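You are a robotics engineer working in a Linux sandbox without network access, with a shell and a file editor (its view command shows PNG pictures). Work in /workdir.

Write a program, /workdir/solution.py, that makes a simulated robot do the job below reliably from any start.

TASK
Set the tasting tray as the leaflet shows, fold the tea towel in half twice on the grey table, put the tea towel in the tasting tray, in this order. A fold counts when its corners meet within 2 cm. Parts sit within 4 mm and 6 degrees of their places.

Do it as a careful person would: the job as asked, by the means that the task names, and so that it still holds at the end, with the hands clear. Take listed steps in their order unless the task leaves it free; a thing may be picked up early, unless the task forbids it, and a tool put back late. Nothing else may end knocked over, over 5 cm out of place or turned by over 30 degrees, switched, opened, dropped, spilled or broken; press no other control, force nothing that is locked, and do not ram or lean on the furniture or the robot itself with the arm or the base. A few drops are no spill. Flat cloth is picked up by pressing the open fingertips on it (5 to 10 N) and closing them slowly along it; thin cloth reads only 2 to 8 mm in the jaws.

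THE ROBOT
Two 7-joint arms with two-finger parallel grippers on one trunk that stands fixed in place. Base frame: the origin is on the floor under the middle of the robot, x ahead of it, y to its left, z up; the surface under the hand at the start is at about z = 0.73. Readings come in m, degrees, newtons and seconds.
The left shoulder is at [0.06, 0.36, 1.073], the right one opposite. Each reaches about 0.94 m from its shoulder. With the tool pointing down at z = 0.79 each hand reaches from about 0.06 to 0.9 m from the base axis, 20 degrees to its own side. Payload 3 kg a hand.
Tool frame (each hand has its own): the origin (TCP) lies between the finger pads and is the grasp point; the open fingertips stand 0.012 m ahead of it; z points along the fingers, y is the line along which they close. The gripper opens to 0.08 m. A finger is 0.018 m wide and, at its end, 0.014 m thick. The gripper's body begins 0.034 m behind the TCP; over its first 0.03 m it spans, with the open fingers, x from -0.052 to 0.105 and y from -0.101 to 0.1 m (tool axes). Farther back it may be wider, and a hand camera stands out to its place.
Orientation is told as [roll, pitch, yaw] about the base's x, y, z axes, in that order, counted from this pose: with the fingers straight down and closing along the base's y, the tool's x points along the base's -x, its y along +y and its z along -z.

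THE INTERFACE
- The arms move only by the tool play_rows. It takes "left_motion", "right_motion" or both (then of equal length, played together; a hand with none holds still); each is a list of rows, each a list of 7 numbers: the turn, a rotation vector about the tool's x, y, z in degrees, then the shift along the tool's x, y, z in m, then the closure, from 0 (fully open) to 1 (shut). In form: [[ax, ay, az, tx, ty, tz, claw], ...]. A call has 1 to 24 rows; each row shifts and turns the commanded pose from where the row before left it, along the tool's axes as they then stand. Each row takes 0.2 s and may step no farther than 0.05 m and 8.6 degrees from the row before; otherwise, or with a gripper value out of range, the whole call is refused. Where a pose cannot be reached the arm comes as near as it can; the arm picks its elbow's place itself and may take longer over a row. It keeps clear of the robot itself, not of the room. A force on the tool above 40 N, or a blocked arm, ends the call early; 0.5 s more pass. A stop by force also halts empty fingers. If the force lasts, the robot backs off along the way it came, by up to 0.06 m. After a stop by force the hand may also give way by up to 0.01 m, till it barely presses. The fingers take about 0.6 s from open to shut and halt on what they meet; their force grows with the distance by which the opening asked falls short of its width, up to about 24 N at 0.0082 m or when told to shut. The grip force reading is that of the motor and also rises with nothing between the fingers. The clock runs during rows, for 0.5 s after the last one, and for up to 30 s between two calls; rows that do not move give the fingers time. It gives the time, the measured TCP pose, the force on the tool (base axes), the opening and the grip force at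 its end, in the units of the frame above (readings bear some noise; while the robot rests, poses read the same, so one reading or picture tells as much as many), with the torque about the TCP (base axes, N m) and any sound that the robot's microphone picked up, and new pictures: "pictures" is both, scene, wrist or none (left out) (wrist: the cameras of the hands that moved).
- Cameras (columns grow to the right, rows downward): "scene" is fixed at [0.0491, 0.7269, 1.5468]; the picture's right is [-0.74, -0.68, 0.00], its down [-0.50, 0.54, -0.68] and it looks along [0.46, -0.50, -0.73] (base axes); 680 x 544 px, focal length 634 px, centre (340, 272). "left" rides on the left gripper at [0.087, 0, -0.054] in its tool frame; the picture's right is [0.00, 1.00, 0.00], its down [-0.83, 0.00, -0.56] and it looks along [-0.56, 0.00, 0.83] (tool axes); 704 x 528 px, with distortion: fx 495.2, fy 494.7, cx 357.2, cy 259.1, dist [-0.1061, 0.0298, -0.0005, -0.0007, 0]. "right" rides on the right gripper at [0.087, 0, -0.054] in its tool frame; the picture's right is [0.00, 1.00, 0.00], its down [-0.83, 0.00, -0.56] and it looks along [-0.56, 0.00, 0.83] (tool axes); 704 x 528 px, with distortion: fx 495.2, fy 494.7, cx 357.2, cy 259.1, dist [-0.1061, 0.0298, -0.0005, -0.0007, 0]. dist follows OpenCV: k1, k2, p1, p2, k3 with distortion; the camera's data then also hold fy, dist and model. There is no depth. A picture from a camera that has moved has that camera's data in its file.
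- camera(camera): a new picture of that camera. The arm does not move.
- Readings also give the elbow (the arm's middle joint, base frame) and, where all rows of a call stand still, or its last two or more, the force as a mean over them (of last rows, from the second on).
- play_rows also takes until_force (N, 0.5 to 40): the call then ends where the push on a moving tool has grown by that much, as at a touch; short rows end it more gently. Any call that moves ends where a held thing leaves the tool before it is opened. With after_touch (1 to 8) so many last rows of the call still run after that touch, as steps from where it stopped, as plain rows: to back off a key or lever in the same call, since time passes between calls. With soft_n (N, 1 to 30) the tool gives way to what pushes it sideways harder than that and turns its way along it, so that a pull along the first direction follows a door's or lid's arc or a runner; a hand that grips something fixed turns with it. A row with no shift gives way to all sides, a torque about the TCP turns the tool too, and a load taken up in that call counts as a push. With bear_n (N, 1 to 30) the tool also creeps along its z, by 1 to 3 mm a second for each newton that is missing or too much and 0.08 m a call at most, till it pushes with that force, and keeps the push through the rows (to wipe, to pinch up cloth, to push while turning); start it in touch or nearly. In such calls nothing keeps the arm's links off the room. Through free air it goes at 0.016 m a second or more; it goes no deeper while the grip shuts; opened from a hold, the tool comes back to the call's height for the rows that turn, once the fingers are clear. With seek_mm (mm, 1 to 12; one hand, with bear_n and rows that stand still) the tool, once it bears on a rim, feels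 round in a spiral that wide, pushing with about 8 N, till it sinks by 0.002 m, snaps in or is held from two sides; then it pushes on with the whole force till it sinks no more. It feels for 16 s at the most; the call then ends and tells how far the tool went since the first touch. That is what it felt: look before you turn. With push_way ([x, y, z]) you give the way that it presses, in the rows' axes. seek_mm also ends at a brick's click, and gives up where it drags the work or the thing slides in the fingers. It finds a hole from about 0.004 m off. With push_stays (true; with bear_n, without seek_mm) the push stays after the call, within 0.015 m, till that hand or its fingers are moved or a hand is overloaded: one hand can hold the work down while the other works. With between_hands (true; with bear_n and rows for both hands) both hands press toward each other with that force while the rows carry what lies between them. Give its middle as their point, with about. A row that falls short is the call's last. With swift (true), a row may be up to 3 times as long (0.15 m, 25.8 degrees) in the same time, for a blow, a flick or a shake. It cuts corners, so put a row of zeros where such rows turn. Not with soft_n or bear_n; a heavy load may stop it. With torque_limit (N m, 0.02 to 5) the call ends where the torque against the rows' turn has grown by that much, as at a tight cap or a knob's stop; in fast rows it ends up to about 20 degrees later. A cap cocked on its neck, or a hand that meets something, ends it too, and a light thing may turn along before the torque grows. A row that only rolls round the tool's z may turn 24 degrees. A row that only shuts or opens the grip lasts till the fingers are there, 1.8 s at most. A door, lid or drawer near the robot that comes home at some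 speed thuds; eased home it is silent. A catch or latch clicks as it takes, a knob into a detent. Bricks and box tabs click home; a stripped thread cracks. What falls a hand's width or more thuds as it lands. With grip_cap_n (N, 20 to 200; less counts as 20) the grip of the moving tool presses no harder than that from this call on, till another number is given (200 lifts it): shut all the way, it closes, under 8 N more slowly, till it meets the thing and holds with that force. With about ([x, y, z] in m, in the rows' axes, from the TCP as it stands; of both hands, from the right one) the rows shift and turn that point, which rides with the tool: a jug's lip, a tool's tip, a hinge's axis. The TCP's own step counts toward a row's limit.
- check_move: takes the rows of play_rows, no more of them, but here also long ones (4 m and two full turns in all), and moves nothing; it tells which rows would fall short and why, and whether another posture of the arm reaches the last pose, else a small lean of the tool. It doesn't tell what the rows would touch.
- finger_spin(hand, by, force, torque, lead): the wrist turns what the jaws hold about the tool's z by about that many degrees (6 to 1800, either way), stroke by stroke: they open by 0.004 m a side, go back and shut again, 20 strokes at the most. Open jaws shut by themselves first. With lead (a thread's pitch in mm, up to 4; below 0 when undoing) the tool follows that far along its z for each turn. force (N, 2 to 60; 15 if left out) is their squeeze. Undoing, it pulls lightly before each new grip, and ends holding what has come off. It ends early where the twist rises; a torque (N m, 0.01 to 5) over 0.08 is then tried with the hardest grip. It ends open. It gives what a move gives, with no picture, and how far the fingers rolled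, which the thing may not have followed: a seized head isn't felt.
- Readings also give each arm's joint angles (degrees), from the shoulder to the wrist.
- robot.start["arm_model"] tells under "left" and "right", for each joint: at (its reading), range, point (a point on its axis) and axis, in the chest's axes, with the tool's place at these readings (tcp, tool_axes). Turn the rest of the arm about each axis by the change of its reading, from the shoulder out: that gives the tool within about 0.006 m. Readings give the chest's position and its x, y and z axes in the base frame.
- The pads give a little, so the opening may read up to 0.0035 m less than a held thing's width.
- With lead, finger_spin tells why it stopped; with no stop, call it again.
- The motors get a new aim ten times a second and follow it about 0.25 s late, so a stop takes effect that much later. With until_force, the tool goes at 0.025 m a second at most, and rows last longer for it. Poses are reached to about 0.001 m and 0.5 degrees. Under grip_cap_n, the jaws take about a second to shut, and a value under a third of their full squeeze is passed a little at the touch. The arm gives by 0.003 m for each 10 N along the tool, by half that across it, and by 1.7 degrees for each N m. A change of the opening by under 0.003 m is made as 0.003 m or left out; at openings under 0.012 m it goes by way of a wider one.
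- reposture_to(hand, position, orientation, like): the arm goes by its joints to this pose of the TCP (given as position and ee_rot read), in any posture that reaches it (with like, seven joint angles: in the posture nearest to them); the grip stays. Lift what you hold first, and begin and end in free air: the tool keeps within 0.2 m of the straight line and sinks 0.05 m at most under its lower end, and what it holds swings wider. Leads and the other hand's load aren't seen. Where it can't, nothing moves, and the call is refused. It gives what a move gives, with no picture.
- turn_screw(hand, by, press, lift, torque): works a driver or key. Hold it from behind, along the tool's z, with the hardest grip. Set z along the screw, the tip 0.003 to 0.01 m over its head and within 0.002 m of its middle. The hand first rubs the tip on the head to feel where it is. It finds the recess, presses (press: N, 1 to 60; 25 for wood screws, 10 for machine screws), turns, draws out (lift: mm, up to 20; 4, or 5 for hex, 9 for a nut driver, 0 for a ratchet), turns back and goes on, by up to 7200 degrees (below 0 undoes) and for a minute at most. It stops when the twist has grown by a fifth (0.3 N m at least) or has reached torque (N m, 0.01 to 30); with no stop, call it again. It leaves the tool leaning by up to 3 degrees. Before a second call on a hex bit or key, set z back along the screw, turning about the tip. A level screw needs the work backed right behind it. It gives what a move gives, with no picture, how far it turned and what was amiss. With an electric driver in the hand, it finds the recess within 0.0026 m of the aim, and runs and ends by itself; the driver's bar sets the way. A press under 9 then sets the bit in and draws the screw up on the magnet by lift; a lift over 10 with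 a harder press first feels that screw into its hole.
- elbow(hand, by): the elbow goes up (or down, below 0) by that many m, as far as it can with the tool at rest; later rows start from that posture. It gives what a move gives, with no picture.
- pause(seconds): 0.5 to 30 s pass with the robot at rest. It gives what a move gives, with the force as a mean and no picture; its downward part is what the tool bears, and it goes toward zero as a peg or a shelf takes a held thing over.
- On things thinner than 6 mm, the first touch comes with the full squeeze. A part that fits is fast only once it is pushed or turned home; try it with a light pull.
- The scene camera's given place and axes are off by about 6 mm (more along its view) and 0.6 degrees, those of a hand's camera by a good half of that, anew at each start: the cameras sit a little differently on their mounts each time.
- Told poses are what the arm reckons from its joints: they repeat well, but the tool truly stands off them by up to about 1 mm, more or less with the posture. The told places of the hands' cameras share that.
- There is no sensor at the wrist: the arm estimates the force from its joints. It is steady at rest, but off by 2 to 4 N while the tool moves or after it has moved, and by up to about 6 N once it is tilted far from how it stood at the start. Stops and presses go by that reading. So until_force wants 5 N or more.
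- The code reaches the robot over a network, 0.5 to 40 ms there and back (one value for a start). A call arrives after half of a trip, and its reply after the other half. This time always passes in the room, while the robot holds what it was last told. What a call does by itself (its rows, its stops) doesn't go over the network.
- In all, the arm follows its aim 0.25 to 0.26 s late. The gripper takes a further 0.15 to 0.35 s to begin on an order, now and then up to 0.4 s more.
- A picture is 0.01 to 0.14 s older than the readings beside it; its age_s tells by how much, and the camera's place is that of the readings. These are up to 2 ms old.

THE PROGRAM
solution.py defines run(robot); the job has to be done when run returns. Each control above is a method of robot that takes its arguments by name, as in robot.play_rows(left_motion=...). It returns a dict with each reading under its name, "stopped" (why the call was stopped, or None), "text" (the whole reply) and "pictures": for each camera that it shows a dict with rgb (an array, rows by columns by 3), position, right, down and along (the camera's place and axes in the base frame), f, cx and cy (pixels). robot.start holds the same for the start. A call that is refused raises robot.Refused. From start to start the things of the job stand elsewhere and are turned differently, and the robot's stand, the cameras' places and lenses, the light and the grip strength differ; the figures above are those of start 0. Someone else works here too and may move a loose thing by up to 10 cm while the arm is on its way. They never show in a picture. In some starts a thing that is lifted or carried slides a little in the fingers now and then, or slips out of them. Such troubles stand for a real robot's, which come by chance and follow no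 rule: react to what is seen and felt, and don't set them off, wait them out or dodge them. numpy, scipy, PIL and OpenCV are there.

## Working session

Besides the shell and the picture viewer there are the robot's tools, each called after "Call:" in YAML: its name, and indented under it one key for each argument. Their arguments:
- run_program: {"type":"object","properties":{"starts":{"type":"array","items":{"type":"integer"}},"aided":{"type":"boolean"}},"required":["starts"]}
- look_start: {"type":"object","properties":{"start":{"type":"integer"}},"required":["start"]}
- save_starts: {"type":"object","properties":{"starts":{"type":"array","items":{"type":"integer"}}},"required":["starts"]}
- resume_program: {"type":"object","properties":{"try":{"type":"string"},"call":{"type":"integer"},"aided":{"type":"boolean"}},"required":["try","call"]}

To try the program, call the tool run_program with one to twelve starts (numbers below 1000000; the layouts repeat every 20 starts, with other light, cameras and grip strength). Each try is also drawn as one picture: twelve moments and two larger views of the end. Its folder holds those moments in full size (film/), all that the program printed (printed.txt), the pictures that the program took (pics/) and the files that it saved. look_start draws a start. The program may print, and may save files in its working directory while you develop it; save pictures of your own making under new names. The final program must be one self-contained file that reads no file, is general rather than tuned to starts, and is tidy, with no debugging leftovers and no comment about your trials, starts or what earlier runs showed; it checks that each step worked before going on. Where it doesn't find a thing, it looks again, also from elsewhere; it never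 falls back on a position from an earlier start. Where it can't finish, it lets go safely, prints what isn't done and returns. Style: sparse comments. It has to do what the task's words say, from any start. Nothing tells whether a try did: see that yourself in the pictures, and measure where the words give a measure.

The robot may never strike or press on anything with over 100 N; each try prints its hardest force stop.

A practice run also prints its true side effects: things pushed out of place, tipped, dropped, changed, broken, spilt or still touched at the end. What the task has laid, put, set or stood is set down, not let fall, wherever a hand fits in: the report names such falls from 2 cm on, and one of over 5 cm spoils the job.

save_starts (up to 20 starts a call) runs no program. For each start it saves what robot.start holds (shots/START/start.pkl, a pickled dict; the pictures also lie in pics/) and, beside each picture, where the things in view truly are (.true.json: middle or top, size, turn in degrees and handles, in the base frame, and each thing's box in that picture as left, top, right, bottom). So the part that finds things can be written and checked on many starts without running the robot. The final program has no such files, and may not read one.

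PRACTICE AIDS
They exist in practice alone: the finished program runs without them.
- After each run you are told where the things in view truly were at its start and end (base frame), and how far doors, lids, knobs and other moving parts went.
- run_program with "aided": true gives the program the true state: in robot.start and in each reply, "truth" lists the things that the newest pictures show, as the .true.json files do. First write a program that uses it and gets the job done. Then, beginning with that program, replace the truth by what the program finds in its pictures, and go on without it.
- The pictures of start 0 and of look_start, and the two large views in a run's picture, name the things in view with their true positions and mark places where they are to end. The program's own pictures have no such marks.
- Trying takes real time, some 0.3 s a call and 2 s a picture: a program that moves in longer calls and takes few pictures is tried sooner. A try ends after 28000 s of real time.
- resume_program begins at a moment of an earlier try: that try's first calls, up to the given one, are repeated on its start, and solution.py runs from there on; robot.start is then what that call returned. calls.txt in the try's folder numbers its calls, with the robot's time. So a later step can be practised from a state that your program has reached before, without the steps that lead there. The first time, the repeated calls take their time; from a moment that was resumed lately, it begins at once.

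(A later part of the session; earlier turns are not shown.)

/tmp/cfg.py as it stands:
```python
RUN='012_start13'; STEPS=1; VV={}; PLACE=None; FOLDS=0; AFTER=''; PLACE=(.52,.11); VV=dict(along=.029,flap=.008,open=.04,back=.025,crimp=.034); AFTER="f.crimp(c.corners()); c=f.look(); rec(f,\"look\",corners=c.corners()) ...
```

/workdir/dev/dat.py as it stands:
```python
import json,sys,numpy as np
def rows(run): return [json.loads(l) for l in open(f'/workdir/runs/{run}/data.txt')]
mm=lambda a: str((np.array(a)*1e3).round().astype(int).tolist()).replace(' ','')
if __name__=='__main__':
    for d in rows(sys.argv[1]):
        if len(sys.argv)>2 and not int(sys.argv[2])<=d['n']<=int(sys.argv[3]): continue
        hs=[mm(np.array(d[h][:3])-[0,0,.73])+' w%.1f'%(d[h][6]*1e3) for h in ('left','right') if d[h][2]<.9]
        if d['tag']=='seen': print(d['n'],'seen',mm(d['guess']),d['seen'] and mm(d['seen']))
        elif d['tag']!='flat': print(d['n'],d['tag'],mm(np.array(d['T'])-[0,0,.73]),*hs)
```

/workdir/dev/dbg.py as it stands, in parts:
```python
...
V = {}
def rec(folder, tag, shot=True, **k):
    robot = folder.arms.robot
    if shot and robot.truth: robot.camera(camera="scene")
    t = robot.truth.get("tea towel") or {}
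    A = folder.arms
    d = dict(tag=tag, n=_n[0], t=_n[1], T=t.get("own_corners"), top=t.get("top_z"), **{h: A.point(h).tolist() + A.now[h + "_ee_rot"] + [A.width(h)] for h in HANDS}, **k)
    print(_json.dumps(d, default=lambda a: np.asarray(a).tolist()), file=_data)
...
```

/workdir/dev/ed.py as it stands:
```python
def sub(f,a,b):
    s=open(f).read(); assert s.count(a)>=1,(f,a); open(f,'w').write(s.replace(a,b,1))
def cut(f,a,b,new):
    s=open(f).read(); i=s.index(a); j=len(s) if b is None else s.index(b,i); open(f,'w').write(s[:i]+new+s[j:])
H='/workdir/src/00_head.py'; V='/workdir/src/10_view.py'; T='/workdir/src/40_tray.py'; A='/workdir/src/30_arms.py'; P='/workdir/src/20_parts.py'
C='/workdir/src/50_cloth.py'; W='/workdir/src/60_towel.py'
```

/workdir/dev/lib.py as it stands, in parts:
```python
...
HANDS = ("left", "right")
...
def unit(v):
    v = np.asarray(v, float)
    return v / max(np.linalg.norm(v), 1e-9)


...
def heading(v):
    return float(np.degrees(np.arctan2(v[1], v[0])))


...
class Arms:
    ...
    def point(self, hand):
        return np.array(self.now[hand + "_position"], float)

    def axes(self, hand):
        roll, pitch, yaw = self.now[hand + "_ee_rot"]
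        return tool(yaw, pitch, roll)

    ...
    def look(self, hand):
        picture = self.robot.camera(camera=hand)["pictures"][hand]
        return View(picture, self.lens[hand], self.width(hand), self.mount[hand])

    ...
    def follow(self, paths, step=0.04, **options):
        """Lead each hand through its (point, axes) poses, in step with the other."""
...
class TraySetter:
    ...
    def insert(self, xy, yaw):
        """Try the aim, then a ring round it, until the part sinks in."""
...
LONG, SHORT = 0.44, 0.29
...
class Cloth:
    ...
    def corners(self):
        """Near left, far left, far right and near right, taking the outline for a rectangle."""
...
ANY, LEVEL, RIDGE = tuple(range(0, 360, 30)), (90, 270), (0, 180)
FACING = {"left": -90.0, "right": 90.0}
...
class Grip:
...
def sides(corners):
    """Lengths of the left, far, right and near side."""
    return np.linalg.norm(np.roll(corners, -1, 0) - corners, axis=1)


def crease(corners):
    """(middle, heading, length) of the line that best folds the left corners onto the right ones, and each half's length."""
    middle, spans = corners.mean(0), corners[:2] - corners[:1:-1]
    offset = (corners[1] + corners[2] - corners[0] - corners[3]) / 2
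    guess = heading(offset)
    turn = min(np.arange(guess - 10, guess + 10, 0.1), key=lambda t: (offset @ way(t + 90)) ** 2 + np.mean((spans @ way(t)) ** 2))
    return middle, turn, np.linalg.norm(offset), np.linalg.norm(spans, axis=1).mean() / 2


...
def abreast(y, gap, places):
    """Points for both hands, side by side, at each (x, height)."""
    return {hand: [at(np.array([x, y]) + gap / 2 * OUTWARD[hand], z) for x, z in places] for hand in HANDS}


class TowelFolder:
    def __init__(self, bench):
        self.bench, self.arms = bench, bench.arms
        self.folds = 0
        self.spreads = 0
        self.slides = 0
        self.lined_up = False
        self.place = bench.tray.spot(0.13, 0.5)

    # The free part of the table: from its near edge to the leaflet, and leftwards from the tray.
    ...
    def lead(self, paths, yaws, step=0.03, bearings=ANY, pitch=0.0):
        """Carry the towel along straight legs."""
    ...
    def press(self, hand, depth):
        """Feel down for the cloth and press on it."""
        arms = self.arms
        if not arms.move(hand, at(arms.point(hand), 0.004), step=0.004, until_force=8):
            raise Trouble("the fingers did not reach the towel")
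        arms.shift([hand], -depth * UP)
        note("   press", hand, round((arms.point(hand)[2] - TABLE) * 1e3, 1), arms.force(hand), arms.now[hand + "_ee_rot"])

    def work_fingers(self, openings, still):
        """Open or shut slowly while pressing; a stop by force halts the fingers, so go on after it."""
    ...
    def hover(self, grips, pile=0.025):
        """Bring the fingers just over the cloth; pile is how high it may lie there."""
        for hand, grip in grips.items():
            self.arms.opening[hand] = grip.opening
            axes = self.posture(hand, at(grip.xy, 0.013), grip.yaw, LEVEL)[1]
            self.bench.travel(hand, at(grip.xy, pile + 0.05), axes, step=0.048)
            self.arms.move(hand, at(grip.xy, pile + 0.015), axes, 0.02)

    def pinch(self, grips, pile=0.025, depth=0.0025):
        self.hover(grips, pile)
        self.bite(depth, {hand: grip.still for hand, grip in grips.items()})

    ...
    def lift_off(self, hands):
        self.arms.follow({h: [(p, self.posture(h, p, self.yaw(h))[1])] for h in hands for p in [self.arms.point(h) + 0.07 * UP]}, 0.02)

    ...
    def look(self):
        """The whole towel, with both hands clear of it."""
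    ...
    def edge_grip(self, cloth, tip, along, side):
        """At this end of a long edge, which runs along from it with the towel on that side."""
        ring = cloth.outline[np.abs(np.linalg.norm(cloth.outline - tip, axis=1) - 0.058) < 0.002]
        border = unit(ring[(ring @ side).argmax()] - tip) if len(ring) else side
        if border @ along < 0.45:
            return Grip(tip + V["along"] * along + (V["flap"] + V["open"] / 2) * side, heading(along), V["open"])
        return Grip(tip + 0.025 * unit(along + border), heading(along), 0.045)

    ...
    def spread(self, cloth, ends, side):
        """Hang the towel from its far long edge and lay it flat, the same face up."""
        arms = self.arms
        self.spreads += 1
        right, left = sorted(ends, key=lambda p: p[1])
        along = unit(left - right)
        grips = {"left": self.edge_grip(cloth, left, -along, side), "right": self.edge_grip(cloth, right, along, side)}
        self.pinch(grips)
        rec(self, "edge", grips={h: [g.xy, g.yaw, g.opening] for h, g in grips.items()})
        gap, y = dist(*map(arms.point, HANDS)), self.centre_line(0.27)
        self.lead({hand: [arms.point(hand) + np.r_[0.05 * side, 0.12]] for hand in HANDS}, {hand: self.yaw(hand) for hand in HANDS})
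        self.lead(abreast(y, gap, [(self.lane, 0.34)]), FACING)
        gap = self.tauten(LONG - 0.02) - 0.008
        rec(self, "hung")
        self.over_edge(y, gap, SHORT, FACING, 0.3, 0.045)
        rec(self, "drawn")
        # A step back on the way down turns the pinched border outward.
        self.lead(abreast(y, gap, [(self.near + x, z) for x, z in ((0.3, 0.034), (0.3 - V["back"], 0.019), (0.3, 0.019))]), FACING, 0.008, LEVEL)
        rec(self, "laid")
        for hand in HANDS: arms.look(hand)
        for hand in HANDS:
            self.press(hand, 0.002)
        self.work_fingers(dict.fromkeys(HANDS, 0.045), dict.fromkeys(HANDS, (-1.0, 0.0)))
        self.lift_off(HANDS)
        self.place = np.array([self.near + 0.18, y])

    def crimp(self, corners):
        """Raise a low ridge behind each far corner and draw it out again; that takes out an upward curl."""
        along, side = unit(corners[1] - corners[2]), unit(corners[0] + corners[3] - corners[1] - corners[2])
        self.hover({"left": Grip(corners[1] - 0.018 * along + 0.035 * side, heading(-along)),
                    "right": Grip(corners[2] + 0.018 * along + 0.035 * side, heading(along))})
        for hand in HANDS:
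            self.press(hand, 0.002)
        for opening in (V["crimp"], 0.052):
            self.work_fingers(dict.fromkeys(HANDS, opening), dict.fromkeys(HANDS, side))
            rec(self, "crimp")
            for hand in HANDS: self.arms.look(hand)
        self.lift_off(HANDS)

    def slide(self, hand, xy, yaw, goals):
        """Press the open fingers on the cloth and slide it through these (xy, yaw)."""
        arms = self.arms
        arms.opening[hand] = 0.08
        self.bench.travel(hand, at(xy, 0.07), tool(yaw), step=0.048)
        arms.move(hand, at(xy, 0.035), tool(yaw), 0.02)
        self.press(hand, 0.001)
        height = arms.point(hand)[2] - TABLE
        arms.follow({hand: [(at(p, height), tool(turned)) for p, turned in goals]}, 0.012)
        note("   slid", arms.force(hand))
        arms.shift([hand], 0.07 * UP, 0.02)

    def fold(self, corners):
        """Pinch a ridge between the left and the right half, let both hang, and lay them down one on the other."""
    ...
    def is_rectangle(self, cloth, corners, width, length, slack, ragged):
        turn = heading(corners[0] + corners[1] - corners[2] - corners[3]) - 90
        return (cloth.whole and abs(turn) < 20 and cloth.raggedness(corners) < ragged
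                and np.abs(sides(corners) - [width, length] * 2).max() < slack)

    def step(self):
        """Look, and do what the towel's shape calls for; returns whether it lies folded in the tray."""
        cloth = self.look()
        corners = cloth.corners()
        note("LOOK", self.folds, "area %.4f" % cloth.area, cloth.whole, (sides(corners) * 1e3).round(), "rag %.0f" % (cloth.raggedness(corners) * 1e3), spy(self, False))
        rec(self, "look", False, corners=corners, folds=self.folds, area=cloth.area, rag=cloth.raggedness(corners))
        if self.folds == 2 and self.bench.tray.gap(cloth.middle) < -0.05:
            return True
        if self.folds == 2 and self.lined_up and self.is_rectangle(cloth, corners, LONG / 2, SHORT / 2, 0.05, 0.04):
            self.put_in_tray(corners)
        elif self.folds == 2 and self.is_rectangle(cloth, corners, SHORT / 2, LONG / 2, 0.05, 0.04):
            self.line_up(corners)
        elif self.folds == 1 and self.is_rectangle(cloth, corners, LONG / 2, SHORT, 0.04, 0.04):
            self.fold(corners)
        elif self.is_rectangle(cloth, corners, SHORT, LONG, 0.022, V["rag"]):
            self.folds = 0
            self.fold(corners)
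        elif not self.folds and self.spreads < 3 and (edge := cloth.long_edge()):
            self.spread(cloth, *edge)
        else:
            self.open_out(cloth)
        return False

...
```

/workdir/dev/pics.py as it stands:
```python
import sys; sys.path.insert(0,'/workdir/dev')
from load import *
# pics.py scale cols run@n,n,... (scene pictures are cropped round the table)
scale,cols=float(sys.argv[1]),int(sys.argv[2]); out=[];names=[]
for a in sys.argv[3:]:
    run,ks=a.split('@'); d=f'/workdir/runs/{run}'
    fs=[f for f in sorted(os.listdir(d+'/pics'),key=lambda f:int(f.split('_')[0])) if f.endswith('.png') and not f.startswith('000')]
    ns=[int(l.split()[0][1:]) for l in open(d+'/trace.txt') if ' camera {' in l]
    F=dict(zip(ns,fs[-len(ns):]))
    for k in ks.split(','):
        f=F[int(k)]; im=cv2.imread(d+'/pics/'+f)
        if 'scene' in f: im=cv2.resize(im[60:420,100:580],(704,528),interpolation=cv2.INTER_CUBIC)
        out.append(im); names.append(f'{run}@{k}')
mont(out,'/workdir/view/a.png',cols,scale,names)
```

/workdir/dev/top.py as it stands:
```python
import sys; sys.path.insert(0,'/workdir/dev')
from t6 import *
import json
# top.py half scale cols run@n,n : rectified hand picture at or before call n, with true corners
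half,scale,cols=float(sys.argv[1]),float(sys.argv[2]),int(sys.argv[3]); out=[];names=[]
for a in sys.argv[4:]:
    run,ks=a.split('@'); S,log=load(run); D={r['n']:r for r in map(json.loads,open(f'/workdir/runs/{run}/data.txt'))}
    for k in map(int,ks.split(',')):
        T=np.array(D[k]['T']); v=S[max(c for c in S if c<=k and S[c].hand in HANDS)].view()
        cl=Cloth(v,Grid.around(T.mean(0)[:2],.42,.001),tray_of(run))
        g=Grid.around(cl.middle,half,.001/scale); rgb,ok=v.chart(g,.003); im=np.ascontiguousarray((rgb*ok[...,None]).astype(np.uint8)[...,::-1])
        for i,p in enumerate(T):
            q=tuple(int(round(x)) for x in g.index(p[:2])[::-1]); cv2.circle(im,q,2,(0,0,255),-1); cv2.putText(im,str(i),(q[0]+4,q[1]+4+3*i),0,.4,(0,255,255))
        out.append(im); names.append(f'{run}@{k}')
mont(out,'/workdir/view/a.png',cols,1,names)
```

View /workdir/view/a.png

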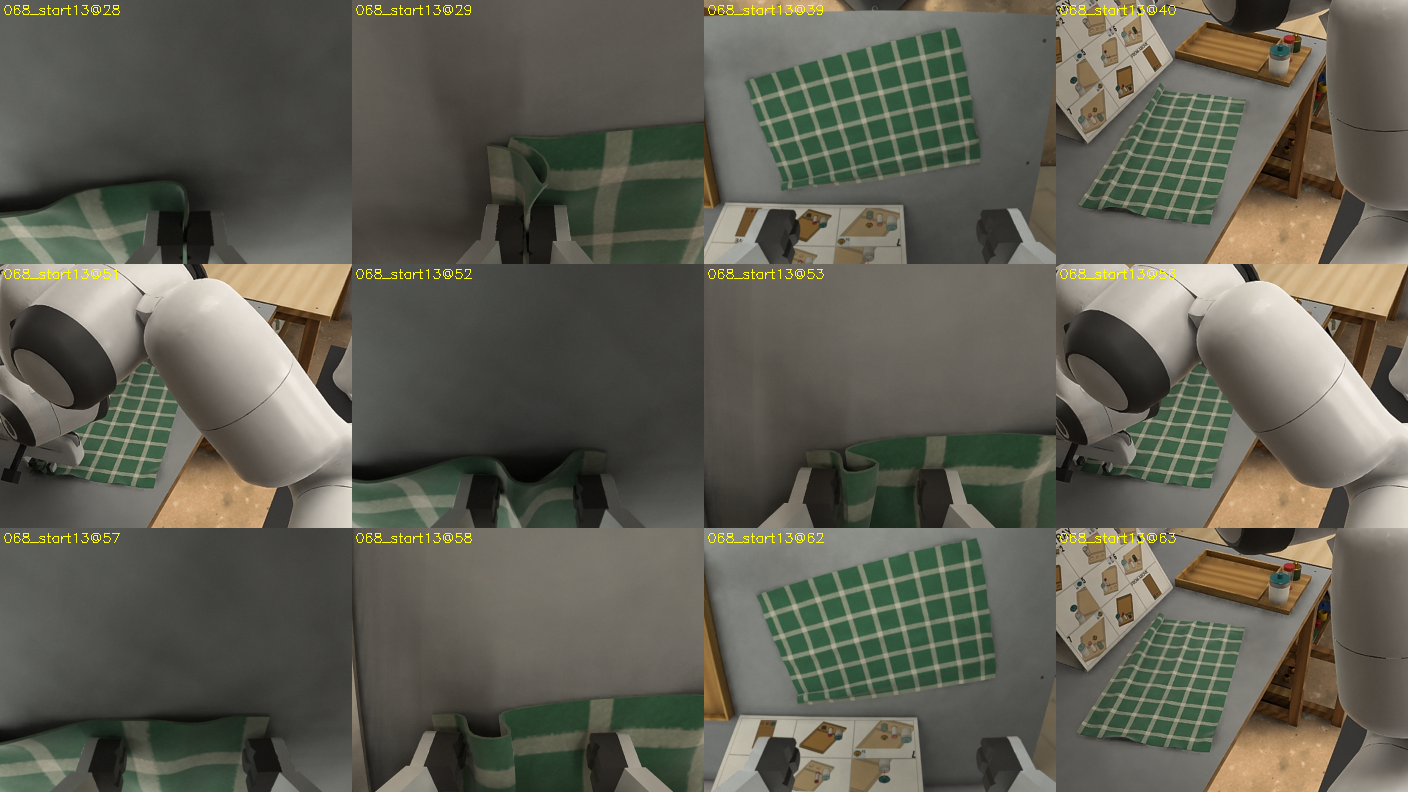

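```bash
cd /workdir
args=""; for r in runs/043_start*; do b=$(basename $r); ks=$(awk '/ span /{s=$5} / LOOK /{if(s!=""&&s>0.41){sub("#","",$3);printf "%s,",$3}; s=""}' $r/log.txt | cut -d, -f1,2 | sed 's/,$//'); echo $b $ks $(grep -E " span | tail " $r/log.txt | head -8 | awk '{print $4=="span"? "S"$5 : "t"$(NF-3)}' | tr '\n' ' '); [ -n "$ks" ] && args="$args $b@$ks"; done; python3 dev/top.py .29 .6 4 $args
```

```text
043_start11 280,301 t0.403 t0.402 t0.391 S0.37 t0.456 S0.51 S0.425 t0.384
043_start13 219,240 t0.43 S0.486 S0.433 S0.425 t0.231 t0.233 t0.358 t0.414
043_start16 224,256 t0.421 S0.446 t0.421 S0.475 S0.443 S0.477 S0.365 t0.44
043_start17 320,380 t0.438 S0.495 S0.38 S0.377 S0.414 t0.465 S0.463 t0.431
043_start3 276,296 t0.422 t0.42 t0.364 S0.383 S0.434 S0.458 S0.465 t0.447
043_start9 275,296 t0.381 t0.343 t0.367 S0.379 t0.452 S0.5 S0.512 S0.41
```

View /workdir/view/a.png

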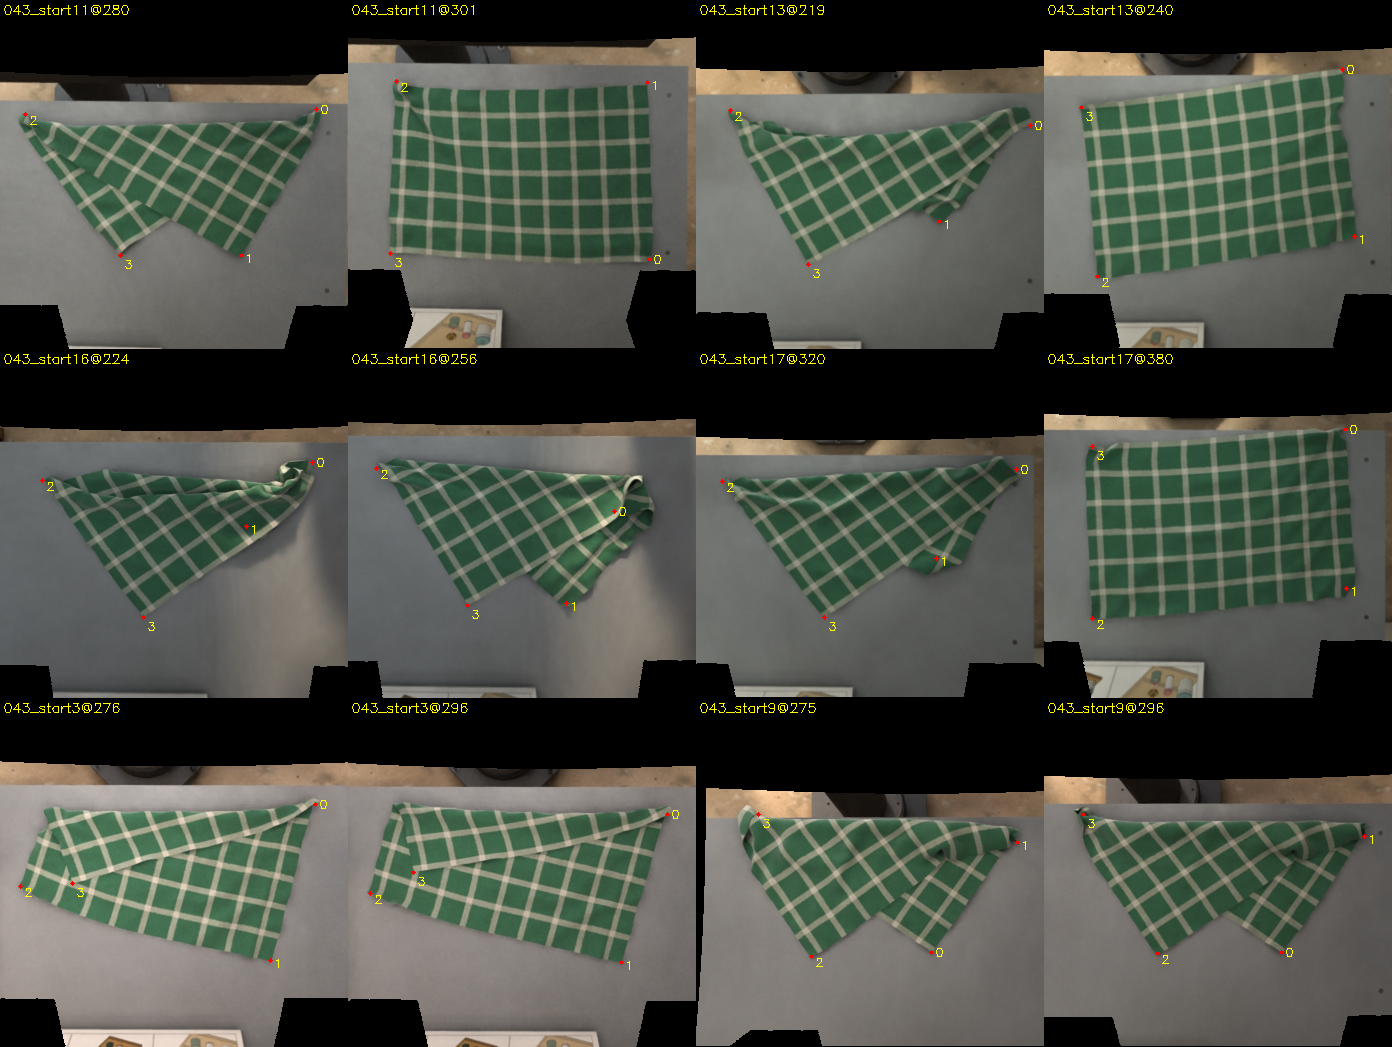

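```bash
cd /workdir && args=""; for r in runs/043_start* runs/064_start*; do b=$(basename $r); k=$(awk '/ LOOK /{sub("#","",$3);print $3; exit}' $r/log.txt); [ -n "$k" ] && args="$args $b@$k"; done; python3 dev/top.py .17 1 4 $args
```

```text
(no output)
```

View /workdir/view/a.png

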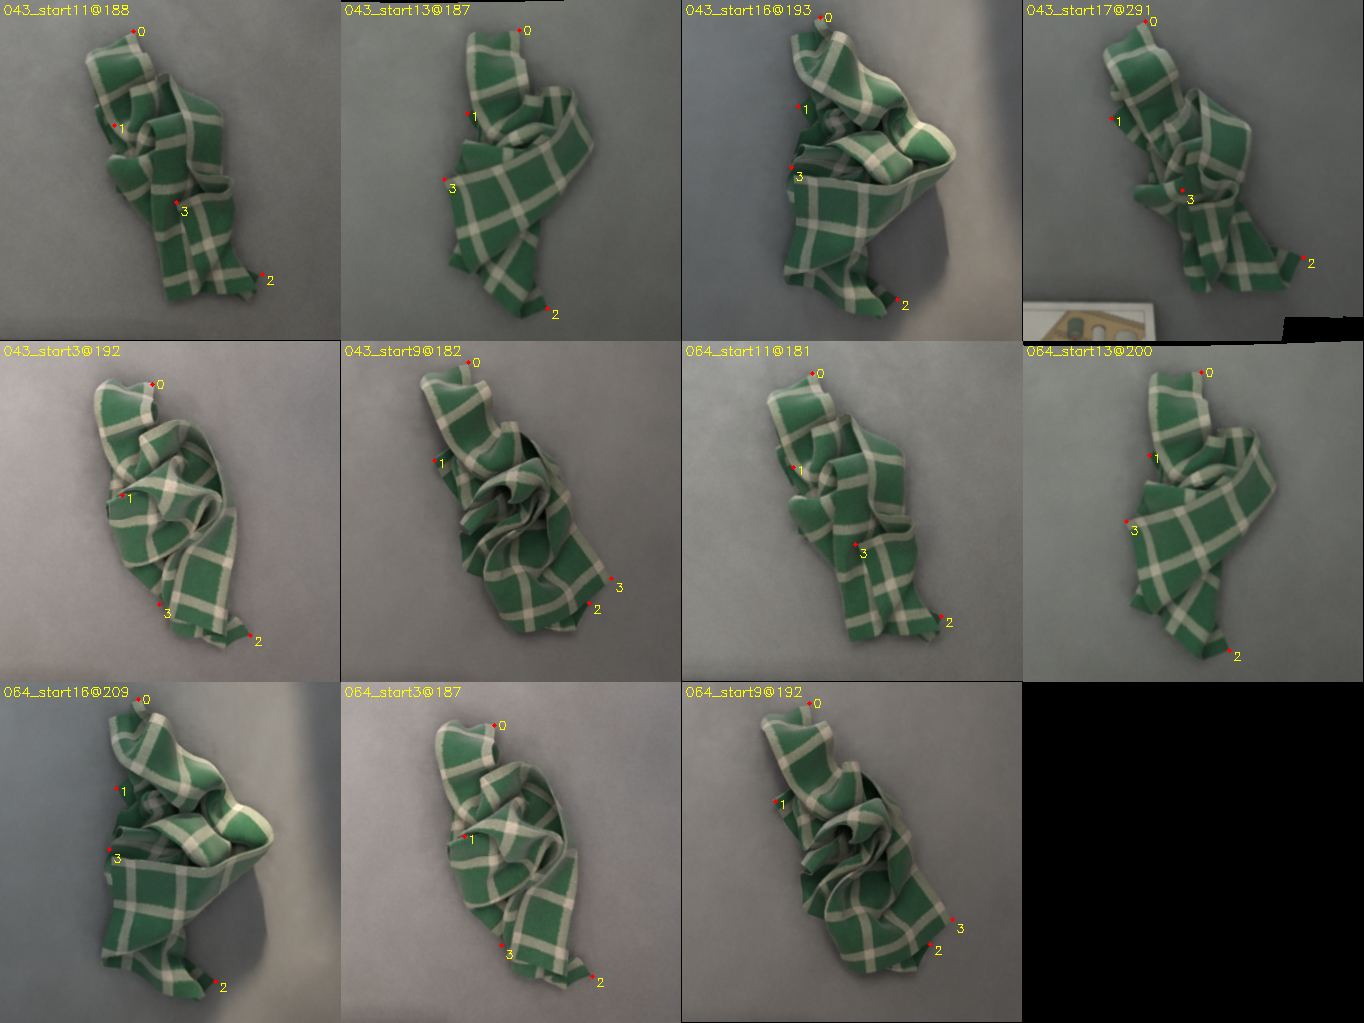

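```bash
cd /workdir && python3 - <<'E'
import sys; sys.path.insert(0,'dev')
from ed import *
sub(W,"for opening in (V[\"crimp\"], 0.052):","for opening in (V[\"crimp\"], 0.07):")
sub(W,'''            rec(self, "crimp")
            for hand in HANDS: self.arms.look(hand)
''','')
sub(W,'''        self.work_fingers(dict.fromkeys(HANDS, 0.045), dict.fromkeys(HANDS, (-1.0, 0.0)))
''','''        self.work_fingers(dict.fromkeys(HANDS, V["open"]), dict.fromkeys(HANDS, (-1.0, 0.0)))
        rec(self, "opened")
        for hand in HANDS: arms.look(hand)
''')
E
./rs 012_start13 1 'PLACE=(.52,.11); VV=dict(along=.013,flap=.010,open=.036,back=.008,crimp=.034); AFTER="f.crimp(c.corners()); c=f.look(); rec(f,\"look\",corners=c.corners())"'
```

```text
(no output)
```

Call:
resume_program:
  try: "043_start13"
  call: 219
  aided: true

```text
start 13: the program ran to its end; ended at 382 s after 60 calls; force stops 0; side effects: none; picture: runs/069_start13/film.png
truly, at the start (base frame, m): tasting cup middle [0.458, -0.245, 0.763], turned -105.0 degrees; infuser basket middle [0.634, -0.314, 0.757], turned -176.0 degrees; cup lid middle [0.48, -0.127, 0.743], turned 46.0 degrees; sand timer middle [0.566, -0.193, 0.772], turned -79.0 degrees; leaf caddy middle [0.663, -0.226, 0.753], turned -167.0 degrees; caddy lid middle [0.694, -0.091, 0.742], turned 133.0 degrees; tea towel middle [0.547, 0.088, 0.75], its own corners [[0.422, 0.097, 0.731], [0.505, 0.045, 0.731], [0.7, 0.125, 0.731], [0.571, 0.022, 0.735]], 19% lying open; grey table top [0.68, -0.135, 0.73], turned -90.0 degrees; tasting tray top [0.643, -0.465, 0.736], turned -90.0 degrees; tasting tray middle [0.595, -0.465, 0.744], turned -90.0 degrees
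truly, at the end (base frame, m): tasting cup middle [0.458, -0.399, 0.769], turned -105.0 degrees; infuser basket middle [0.458, -0.399, 0.787], turned -175.0 degrees; cup lid middle [0.458, -0.4, 0.821], turned 46.0 degrees; sand timer middle [0.458, -0.474, 0.778], turned -159.0 degrees; leaf caddy middle [0.457, -0.537, 0.759], turned 142.0 degrees; caddy lid middle [0.457, -0.537, 0.787], turned -158.0 degrees; tea towel middle [0.551, 0.024, 0.731], its own corners [[0.687, 0.255, 0.733], [0.394, 0.227, 0.731], [0.421, -0.21, 0.732], [0.711, -0.184, 0.731]], 98% lying open; grey table top [0.68, -0.135, 0.73], turned -90.0 degrees; tasting tray top [0.643, -0.465, 0.736], turned -90.0 degrees; tasting tray middle [0.595, -0.465, 0.744], turned -90.0 degrees
```

```bash
cd /workdir && cat > see <<'E'
#!/bin/bash
# see RUN [count] [cols]: log, data and the last hand pictures
grep -v "mount\| edge \| press " runs/$1/log.txt | cut -c1-170; python3 dev/dat.py $1
n=$(grep " camera {" runs/$1/trace.txt | grep -v scene | cut -d' ' -f1 | tr -d '#' | tail -${2:-8} | paste -sd,); python3 dev/pics.py .5 ${3:-4} $1@$n
E
./see 069_start13 6 3
```

```text
   3  304 #4 LOOK 0 area 0.0659 True [225. 246. 274. 490.] rag 37 T[[419,359,11],[580,207,11],[395,-142,10],[651,-11,1]] o0.51 S502/502
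  30  324 #15   pinched [0.0019, 0.0026]
  40  329 #19   span 0.406 0.417 [0.0019, 0.0026]
4 look [[419,359,11],[580,207,11],[395,-142,10],[651,-11,1]]
16 edge [[409,354,35],[580,207,11],[424,-153,6],[628,-24,4]] [419,339,35] w1.9 [619,-13,32] w2.6
20 hung [[535,266,341],[534,220,57],[535,-200,78],[543,-180,315]]
25 drawn [[664,253,45],[389,225,1],[420,-210,3],[666,-185,18]] [664,235,45] w1.9 [664,-172,45] w2.6
27 laid [[666,255,20],[389,225,1],[421,-210,2],[677,-185,1]] [666,237,20] w1.9 [665,-172,19] w2.6
36 opened [[679,257,5],[389,225,1],[421,-210,2],[711,-185,1]] [683,237,15] w35.9 [682,-172,14] w35.9
43 look [[679,256,5],[389,225,1],[421,-210,2],[710,-184,1]]
60 look [[687,255,3],[394,227,1],[421,-210,2],[711,-184,1]]
```

View /workdir/view/a.png

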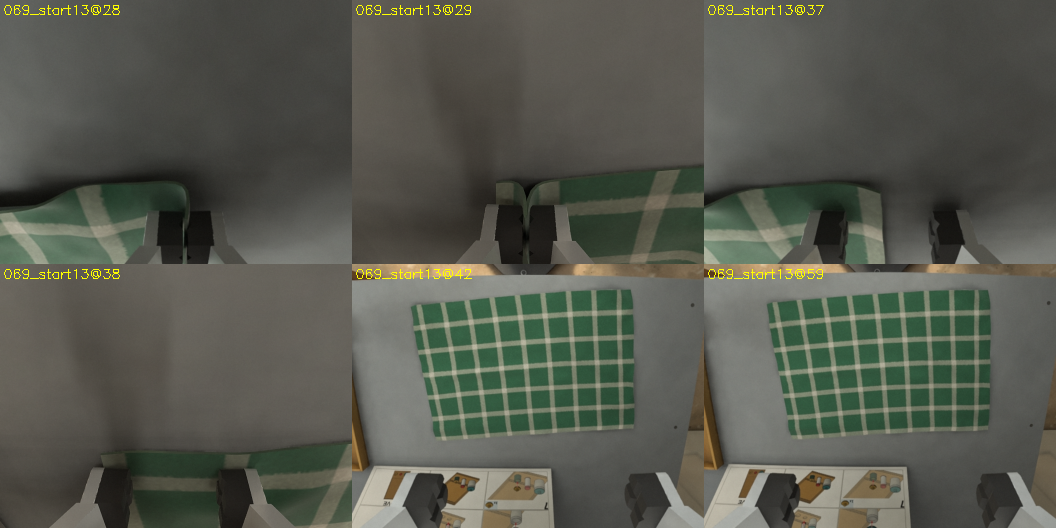

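```bash
cd /workdir
python3 - <<'E'
import sys; sys.path.insert(0,'dev')
from ed import *
sub(W,'''Grip(tip + V["along"] * along + (V["flap"] + V["open"] / 2) * side, heading(along), V["open"])''','''Grip(tip + 0.013 * along + 0.028 * side, heading(along), 0.036)''')
cut(W,'''        rec(self, "drawn")''','''        self.lift_off(HANDS)
        self.place = np.array([self.near + 0.18, y])''','''        # A step back on the way down turns the pinched border outward; opening under pressure then undoes the pinch.
        self.lead(abreast(y, gap, [(self.near + x, z) for x, z in ((0.3, 0.034), (0.292, 0.019), (0.3, 0.019))]), FACING, 0.008, LEVEL)
        rec(self, "laid")
        for hand in HANDS:
            self.press(hand, 0.002)
        self.work_fingers(dict.fromkeys(HANDS, 0.036), dict.fromkeys(HANDS, (-1.0, 0.0)))
''')
sub(W,'''for opening in (V["crimp"], 0.07):''','''for opening in (0.034, 0.07):''')
sub(W,'''    def slide(''','''    def square_up(self, corners):
        """Press on the ends of the shorter diagonal and draw them apart."""
        arms = self.arms
        lengths = diagonals(corners)
        ends = dict(zip(HANDS, corners[lengths.argmin()::2]))
        ways = {hand: unit(end - corners.mean(0)) for hand, end in ends.items()}
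        self.hover({hand: Grip(ends[hand] - 0.04 * ways[hand], FACING[hand], 0.012) for hand in HANDS})
        for hand in HANDS:
            self.press(hand, 0.002)
        pull = np.ptp(lengths) / 2 + V["spring"]
        arms.follow({hand: [(arms.point(hand) + np.r_[pull / 2 * ways[hand], 0], arms.axes(hand))] for hand in HANDS}, 0.002)
        rec(self, "pulled", pull=pull)
        self.lift_off(HANDS)

    def slide(''')
sub(W,'''def crease(''','''def diagonals(corners):
    return np.linalg.norm(corners[:2] - corners[2:], axis=1)


def crease(''')
cut(W,'''        elif self.is_rectangle(cloth, corners, SHORT, LONG, 0.022''','''        elif not self.folds and self.spreads''','''        elif self.is_rectangle(cloth, corners, SHORT, LONG, 0.04, 0.035) and not self.crimped:
            self.crimp(corners)
        elif self.is_rectangle(cloth, corners, SHORT, LONG, 0.022, V["rag"]):
            self.folds = 0
            if np.ptp(diagonals(corners)) > 0.007 and self.pulls < 3:
                self.square_up(corners)
            else:
                self.fold(corners)
''')
sub(W,'''        along, side = unit(corners[1] - corners[2]), unit(corners[0]''','''        self.crimped = True
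        along, side = unit(corners[1] - corners[2]), unit(corners[0]''')
sub(W,'''        lengths = diagonals(corners)
''','''        self.pulls += 1
        lengths = diagonals(corners)
''')
sub(W,'''        self.spreads += 1
''','''        self.spreads, self.pulls, self.crimped = self.spreads + 1, 0, False
''')
sub(W,'''        self.spreads = 0
        self.slides = 0
        self.lined_up = False
''','''        self.spreads = 0
        self.pulls = 0
        self.crimped = False
        self.lined_up = False
''')
sub(W,'''(sides(corners) * 1e3).round(), "rag''','''(sides(corners) * 1e3).round(), (diagonals(corners) * 1e3).round(), "rag''')
E
./rs 012_start13 10 'PLACE=(.52,.11); VV=dict(spring=.008)'
```

```text
(no output)
```

Call:
resume_program:
  try: "043_start13"
  call: 219
  aided: true

```text
start 13: the program ran to its end; ended at 565 s after 140 calls; force stops 0; side effects: none; picture: runs/070_start13/film.png
truly, at the start (base frame, m): tasting cup middle [0.458, -0.245, 0.763], turned -105.0 degrees; infuser basket middle [0.634, -0.314, 0.757], turned -176.0 degrees; cup lid middle [0.48, -0.127, 0.743], turned 46.0 degrees; sand timer middle [0.566, -0.193, 0.772], turned -79.0 degrees; leaf caddy middle [0.663, -0.226, 0.753], turned -167.0 degrees; caddy lid middle [0.694, -0.091, 0.742], turned 133.0 degrees; tea towel middle [0.547, 0.088, 0.75], its own corners [[0.422, 0.097, 0.731], [0.505, 0.045, 0.731], [0.7, 0.125, 0.731], [0.571, 0.022, 0.735]], 19% lying open; grey table top [0.68, -0.135, 0.73], turned -90.0 degrees; tasting tray top [0.643, -0.465, 0.736], turned -90.0 degrees; tasting tray middle [0.595, -0.465, 0.744], turned -90.0 degrees
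truly, at the end (base frame, m): tasting cup middle [0.458, -0.399, 0.769], turned -105.0 degrees; infuser basket middle [0.458, -0.399, 0.787], turned -175.0 degrees; cup lid middle [0.458, -0.4, 0.821], turned 46.0 degrees; sand timer middle [0.458, -0.474, 0.778], turned -159.0 degrees; leaf caddy middle [0.457, -0.537, 0.759], turned 142.0 degrees; caddy lid middle [0.457, -0.537, 0.787], turned -158.0 degrees; tea towel middle [0.638, -0.474, 0.743], its own corners [[0.532, -0.415, 0.75], [0.535, -0.409, 0.739], [0.545, -0.395, 0.742], [0.52, -0.424, 0.744]], 25% lying open; grey table top [0.68, -0.135, 0.73], turned -90.0 degrees; tasting tray top [0.643, -0.465, 0.736], turned -90.0 degrees; tasting tray middle [0.595, -0.465, 0.744], turned -90.0 degrees; tasting tray leaflet middle [0.874, -0.135, 0.863], turned -90.0 degrees
```

```bash
cd /workdir && ./see 070_start13 8 4
```

```text
   3  304 #4 LOOK 0 area 0.0659 True [227. 244. 274. 489.] [446. 398.] rag 37 T[[419,359,11],[580,207,11],[395,-142,10],[651,-11,1]] o0.51 S502/502
  33  329 #15   pinched [0.0019, 0.003]
  44  334 #19   span 0.404 0.417 [0.0019, 0.003]
  78  360 #36 LOOK 0 area 0.1281 True [292. 449. 289. 435.] [522. 536.] rag 5 T[[678,255,8],[391,227,1],[420,-207,1],[709,-185,1]] o0.98 S529/529
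 106  387 #52 LOOK 0 area 0.1288 True [296. 444. 291. 438.] [521. 538.] rag 7 T[[693,256,4],[399,231,1],[419,-205,1],[708,-186,1]] o0.99 S536/536
 127  410 #66 LOOK 0 area 0.1317 True [297. 448. 295. 442.] [534. 535.] rag 4 T[[692,254,4],[398,238,1],[419,-204,2],[712,-191,1]] o1.00 S533/533
 157  434 #76   pinched [0.0022, 0.0022]
 209  463 #90 LOOK 1 area 0.0676 True [231. 293. 222. 320.] [385. 378.] rag 23 T[[433,196,5],[411,-99,1],[419,-120,1],[411,176,5]] o0.52 S316/316
 240  488 #100   pinched [0.0037, 0.0085]
 293  512 #114 LOOK 2 area 0.0357 True [147. 220. 176. 236.] [267. 291.] rag 30 T[[452,-73,9],[468,-76,2],[431,-59,1],[463,-86,6]] o0.27 S42/42
 317  531 #121    slid [-3.   2.4  6.9]
 323  539 #125 LOOK 2 area 0.0379 True [249. 154. 228. 173.] [294. 284.] rag 25 T[[533,-170,9],[529,-186,2],[547,-149,1],[520,-180,6]] o0.27 S41/41
 345  555 #133   pinched [0.0037]
 367  565 #140 LOOK 2 area 0.0337 True [244. 145. 212. 173.] [286. 269.] rag 31 T[[532,-415,20],[535,-409,9],[545,-395,12],[520,-424,14]] o0.25 S38/38
4 look [[419,359,11],[580,207,11],[395,-142,10],[651,-11,1]]
16 edge [[410,354,29],[580,207,11],[423,-153,6],[628,-24,4]] [419,339,34] w1.9 [618,-13,32] w3.0
20 hung [[535,265,335],[535,220,56],[544,-199,79],[544,-180,316]]
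26 laid [[665,253,13],[391,227,1],[420,-207,2],[677,-186,1]] [665,237,19] w1.9 [664,-173,18] w3.0
36 look [[678,255,8],[391,227,1],[420,-207,1],[709,-185,1]]
52 look [[693,256,4],[399,231,1],[419,-205,1],[708,-186,1]]
62 pulled [[692,255,4],[395,241,1],[419,-203,1],[714,-191,1]] [421,209,14] w11.8 [690,-160,15] w12.2
66 look [[692,254,4],[398,238,1],[419,-204,2],[712,-191,1]]
77 held [[706,217,5],[412,218,1],[407,-172,1],[701,-177,1]] [676,29,35] w2.2 [437,19,33] w2.2
80 hung [[557,186,64],[559,-105,53],[560,-124,60],[559,165,52]]
84 laid [[424,193,5],[409,-101,1],[419,-120,1],[410,176,4]] [613,153,23] w2.2 [612,-86,22] w2.2
90 look [[433,196,5],[411,-99,1],[419,-120,1],[411,176,5]]
101 held [[428,158,6],[413,-63,1],[421,-87,1],[407,137,6]] [610,34,36] w3.7 [441,38,31] w8.5
104 hung [[504,-72,76],[530,-75,93],[529,-64,54],[523,-86,90]]
108 laid [[429,-76,7],[452,-81,2],[414,-66,1],[447,-91,6]] [542,118,23] w3.7 [542,-51,23] w4.1
114 look [[452,-73,9],[468,-76,2],[431,-59,1],[463,-86,6]]
125 look [[533,-170,9],[529,-186,2],[547,-149,1],[520,-180,6]]
134 held [[529,-180,8],[528,-200,2],[540,-160,1],[518,-195,5]] [643,-276,31] w3.7
140 look [[532,-415,20],[535,-409,9],[545,-395,12],[520,-424,14]]
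```

View /workdir/view/a.png

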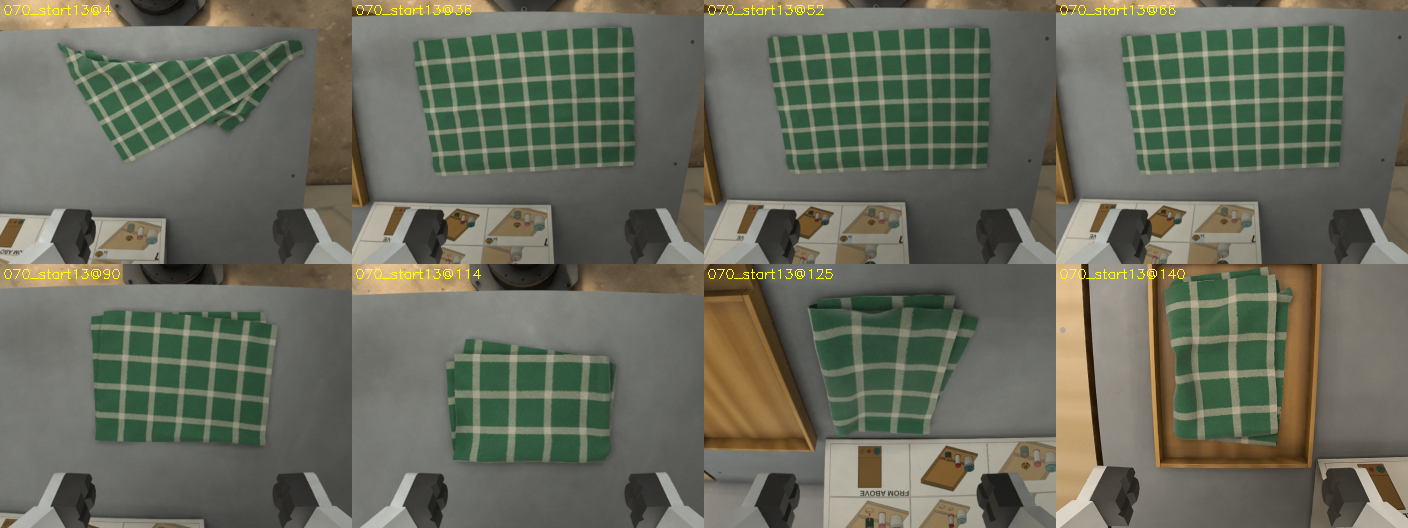

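```bash
cd /workdir && sed -n '/^#68 /,/^#77 /p' runs/070_start13/trace.txt | cut -c1-260; echo; sed -n '/^#92 /,/^#100 /p' runs/070_start13/trace.txt | cut -c1-260; python3 dev/dat.py 061_start3 | head -3; grep press runs/061_start3/log.txt
```

```text
#68 418.6 play_rows L[17 [178.8  66.3 222.9] c0.38] p[0.6735 0.0294 0.7993] r[   0.2   -6.2 -177.2] f[-4.  -0.6  0.8] w0.0500 g0 R[17 [-136.7  392.8  232.8] c0.38] p[0.4375 0.0205 0.8005] r[ 0.2 -6.2  2.5] f[-2.2  0.5  1.2] w0.0500 g0 {} 
#69 419.5 play_rows L[2 [ 5.2 -1.  34.9] c0.38] p[0.675  0.0305 0.764 ] r[   0.2   -6.2 -177.8] f[-3.9  0.1  0.6] w0.0500 g0 R[2 [ 4.4 -1.  36.2] c0.38] p[0.4366 0.0196 0.7649] r[ 0.2 -6.2  2.5] f[-2.7  0.   2.3] w0.0500 g0 {} 
#70 421.5 play_rows L[8 [ 3.2 -0.1 29.8] c0.38] p[0.6749 0.0299 0.7451] r[   0.2   -6.2 -177.7] f[-0.9 -1.6  0.3] w0.0500 g0 {'until_force': 8} stopped in row 7 (left hand): the force on the tool changed by as much as was asked; the commanded pose now lies on 
#71 422.2 play_rows L[1 [ 0.3 -0.   2.5] c0.38] p[0.6754 0.0297 0.7448] r[   0.1   -6.  -177.7] f[-2.4 -1.   4.9] w0.0500 g0 {} 
#72 424.2 play_rows R[8 [ 3.2 -0.1 29.8] c0.38] p[0.4376 0.0195 0.7452] r[ 0.1 -6.2  2.4] f[-2.1 -0.4  3.2] w0.0500 g0 {'until_force': 8} stopped in row 7 (right hand): the force on the tool changed by as much as was asked; the commanded pose now lies on the r
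#73 424.9 play_rows R[1 [ 0.3 -0.   2.5] c0.38] p[0.4376 0.0196 0.745 ] r[ 0.1 -6.2  2.5] f[-3.1 -1.9  9.4] w0.0500 g0 {} 
#74 432.2 play_rows L[3 [0. 0. 0.] c1.00] p[0.6753 0.0298 0.7452] r[   0.1   -6.  -177.7] f[-2.9  0.3  1.5] w0.0022 g30 R[3 [0. 0. 0.] c1.00] p[0.4376 0.0196 0.745 ] r[ 0.2 -6.5  2.3] f[-0.5 -0.8  8.5] w0.0070 g4 {} 
#75 432.9 play_rows L[1 [0. 0. 0.] c1.00] p[0.6753 0.0298 0.7452] r[   0.1   -6.  -177.7] f[-3.   0.3  1.5] w0.0022 g31 R[1 [0. 0. 0.] c1.00] p[0.4376 0.0196 0.745 ] r[ 0.2 -6.5  2.3] f[-0.5 -0.7  8.5] w0.0070 g3 {} 
#76 434.5 play_rows L[5 [ -2.1   0.  -19.9] c1.00] p[0.6759 0.0294 0.7649] r[   0.    -6.  -177.7] f[-1.1 -0.5 -0.1] w0.0022 g30 R[5 [ -2.3   0.1 -19.9] c1.00] p[0.437  0.0192 0.7628] r[ 0.2 -6.4  2.3] f[-0.8 -1.5 -0.3] w0.0022 g28 {} 
#77 434.5 camera {'camera': 'scene'} 

#92 471.6 play_rows L[17 [149.3  26.7 210.9] c0.00] p[0.607  0.0342 0.7998] r[ -0.1 -19.2 178.3] f[-2.5 -1.2  2.3] w0.0799 g0 R[17 [-85.3 412.1 229.4] c0.00] p[0.4384 0.0375 0.7972] r[ -0.4 -19.   -1.2] f[-4.4 -0.5  1.4] w0.0799 g0 {} 
#93 472.5 play_rows L[2 [13.4  0.2 33.2] c0.00] p[0.6099 0.0343 0.7644] r[  0.  -19.1 178.9] f[-1.8 -0.4  0.5] w0.0799 g0 R[2 [ 9.1  0.9 32. ] c0.00] p[0.4408 0.0378 0.764 ] r[  0.1 -19.   -1.5] f[-3.1  0.9  1.7] w0.0799 g0 {} 
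#94 474.4 play_rows L[8 [ 9.9  0.  28.7] c0.00] p[0.6099 0.034  0.7468] r[  0.  -19.1 178.9] f[-1.1 -1.2  1.6] w0.0799 g0 {'until_force': 8} stopped in row 7 (left hand): the force on the tool changed by as much as was asked; the commanded pose now lies on the
#95 475.1 play_rows L[1 [1.6 0.  4.7] c0.00] p[0.6104 0.0338 0.7463] r[  0.  -18.9 178.9] f[-2.4 -0.6 10. ] w0.0799 g0 {} 
#96 477.0 play_rows R[8 [ 9.8  0.  28.6] c0.00] p[0.4415 0.0386 0.7464] r[  0.  -19.   -1.5] f[-1.9  1.7  1.4] w0.0799 g0 {'until_force': 8} stopped in row 7 (right hand): the force on the tool changed by as much as was asked; the commanded pose now lies on th
#97 477.7 play_rows R[1 [1.6 0.  4.7] c0.00] p[0.4415 0.0385 0.7459] r[  0.  -19.1  -1.5] f[-4.4 -0.9 16.8] w0.0799 g0 {} 
#98 485.4 play_rows L[3 [0. 0. 0.] c1.00] p[0.6102 0.0336 0.7469] r[  0.1 -18.6 178.8] f[-1.4 -0.2  3.9] w0.0037 g30 R[3 [0. 0. 0.] c1.00] p[0.4415 0.0386 0.7459] r[  0.2 -19.3  -1.5] f[-1.3  1.9 10. ] w0.0089 g13 {} 
#99 486.1 play_rows L[1 [0. 0. 0.] c1.00] p[0.6102 0.0336 0.7469] r[  0.1 -18.6 178.8] f[-1.5 -0.3  3.8] w0.0037 g30 R[1 [0. 0. 0.] c1.00] p[0.4415 0.0386 0.7459] r[  0.2 -19.3  -1.5] f[-1.3  1.9 10.1] w0.0089 g12 {} 
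#100 487.6 play_rows L[5 [ -6.4   0.  -19. ] c1.00] p[0.6104 0.0339 0.7657] r[  0.1 -18.6 178.8] f[-2.3 -1.  -0.2] w0.0037 g29 R[5 [ -6.6   0.1 -18.9] c1.00] p[0.4412 0.0378 0.761 ] r[  0.1 -19.2  -1.4] f[-0.9  3.1  0.3] w0.0085 g11 {} 
4 look [[356,329,7],[621,321,19],[672,-99,6],[392,-110,16]]
16 held [[343,294,6],[617,307,19],[666,-77,6],[385,-85,16]] [625,124,34] w2.3 [400,108,31] w2.6
19 hung [[491,-65,64],[491,194,64],[542,221,54],[563,-39,68]]
  11  490 #10    press left 14.2 [-1.7  0.6  6.7] [0.0, -2.1, -176.7] [ 0.1  -0.11  0.  ] [-0.07, -0.09, 0.12]
  14  493 #12    press right 14.0 [-2.2 -1.4  6.6] [0.0, -2.6, 3.3] [ 0.1  -0.24  0.13] [-0.22, -0.12, 0.04]
  90  546 #37    press left 15.2 [-3.4  2.6 16. ] [0.0, -11.5, -178.5] [-0.09  0.06 -0.1 ] [-0.04, -0.14, -0.04]
  95  549 #39    press right 15.6 [-1.6 -0.6 17. ] [0.0, -12.2, 1.1] [-0.07  0.    0.15] [-0.29, 0.25, 0.0]
```

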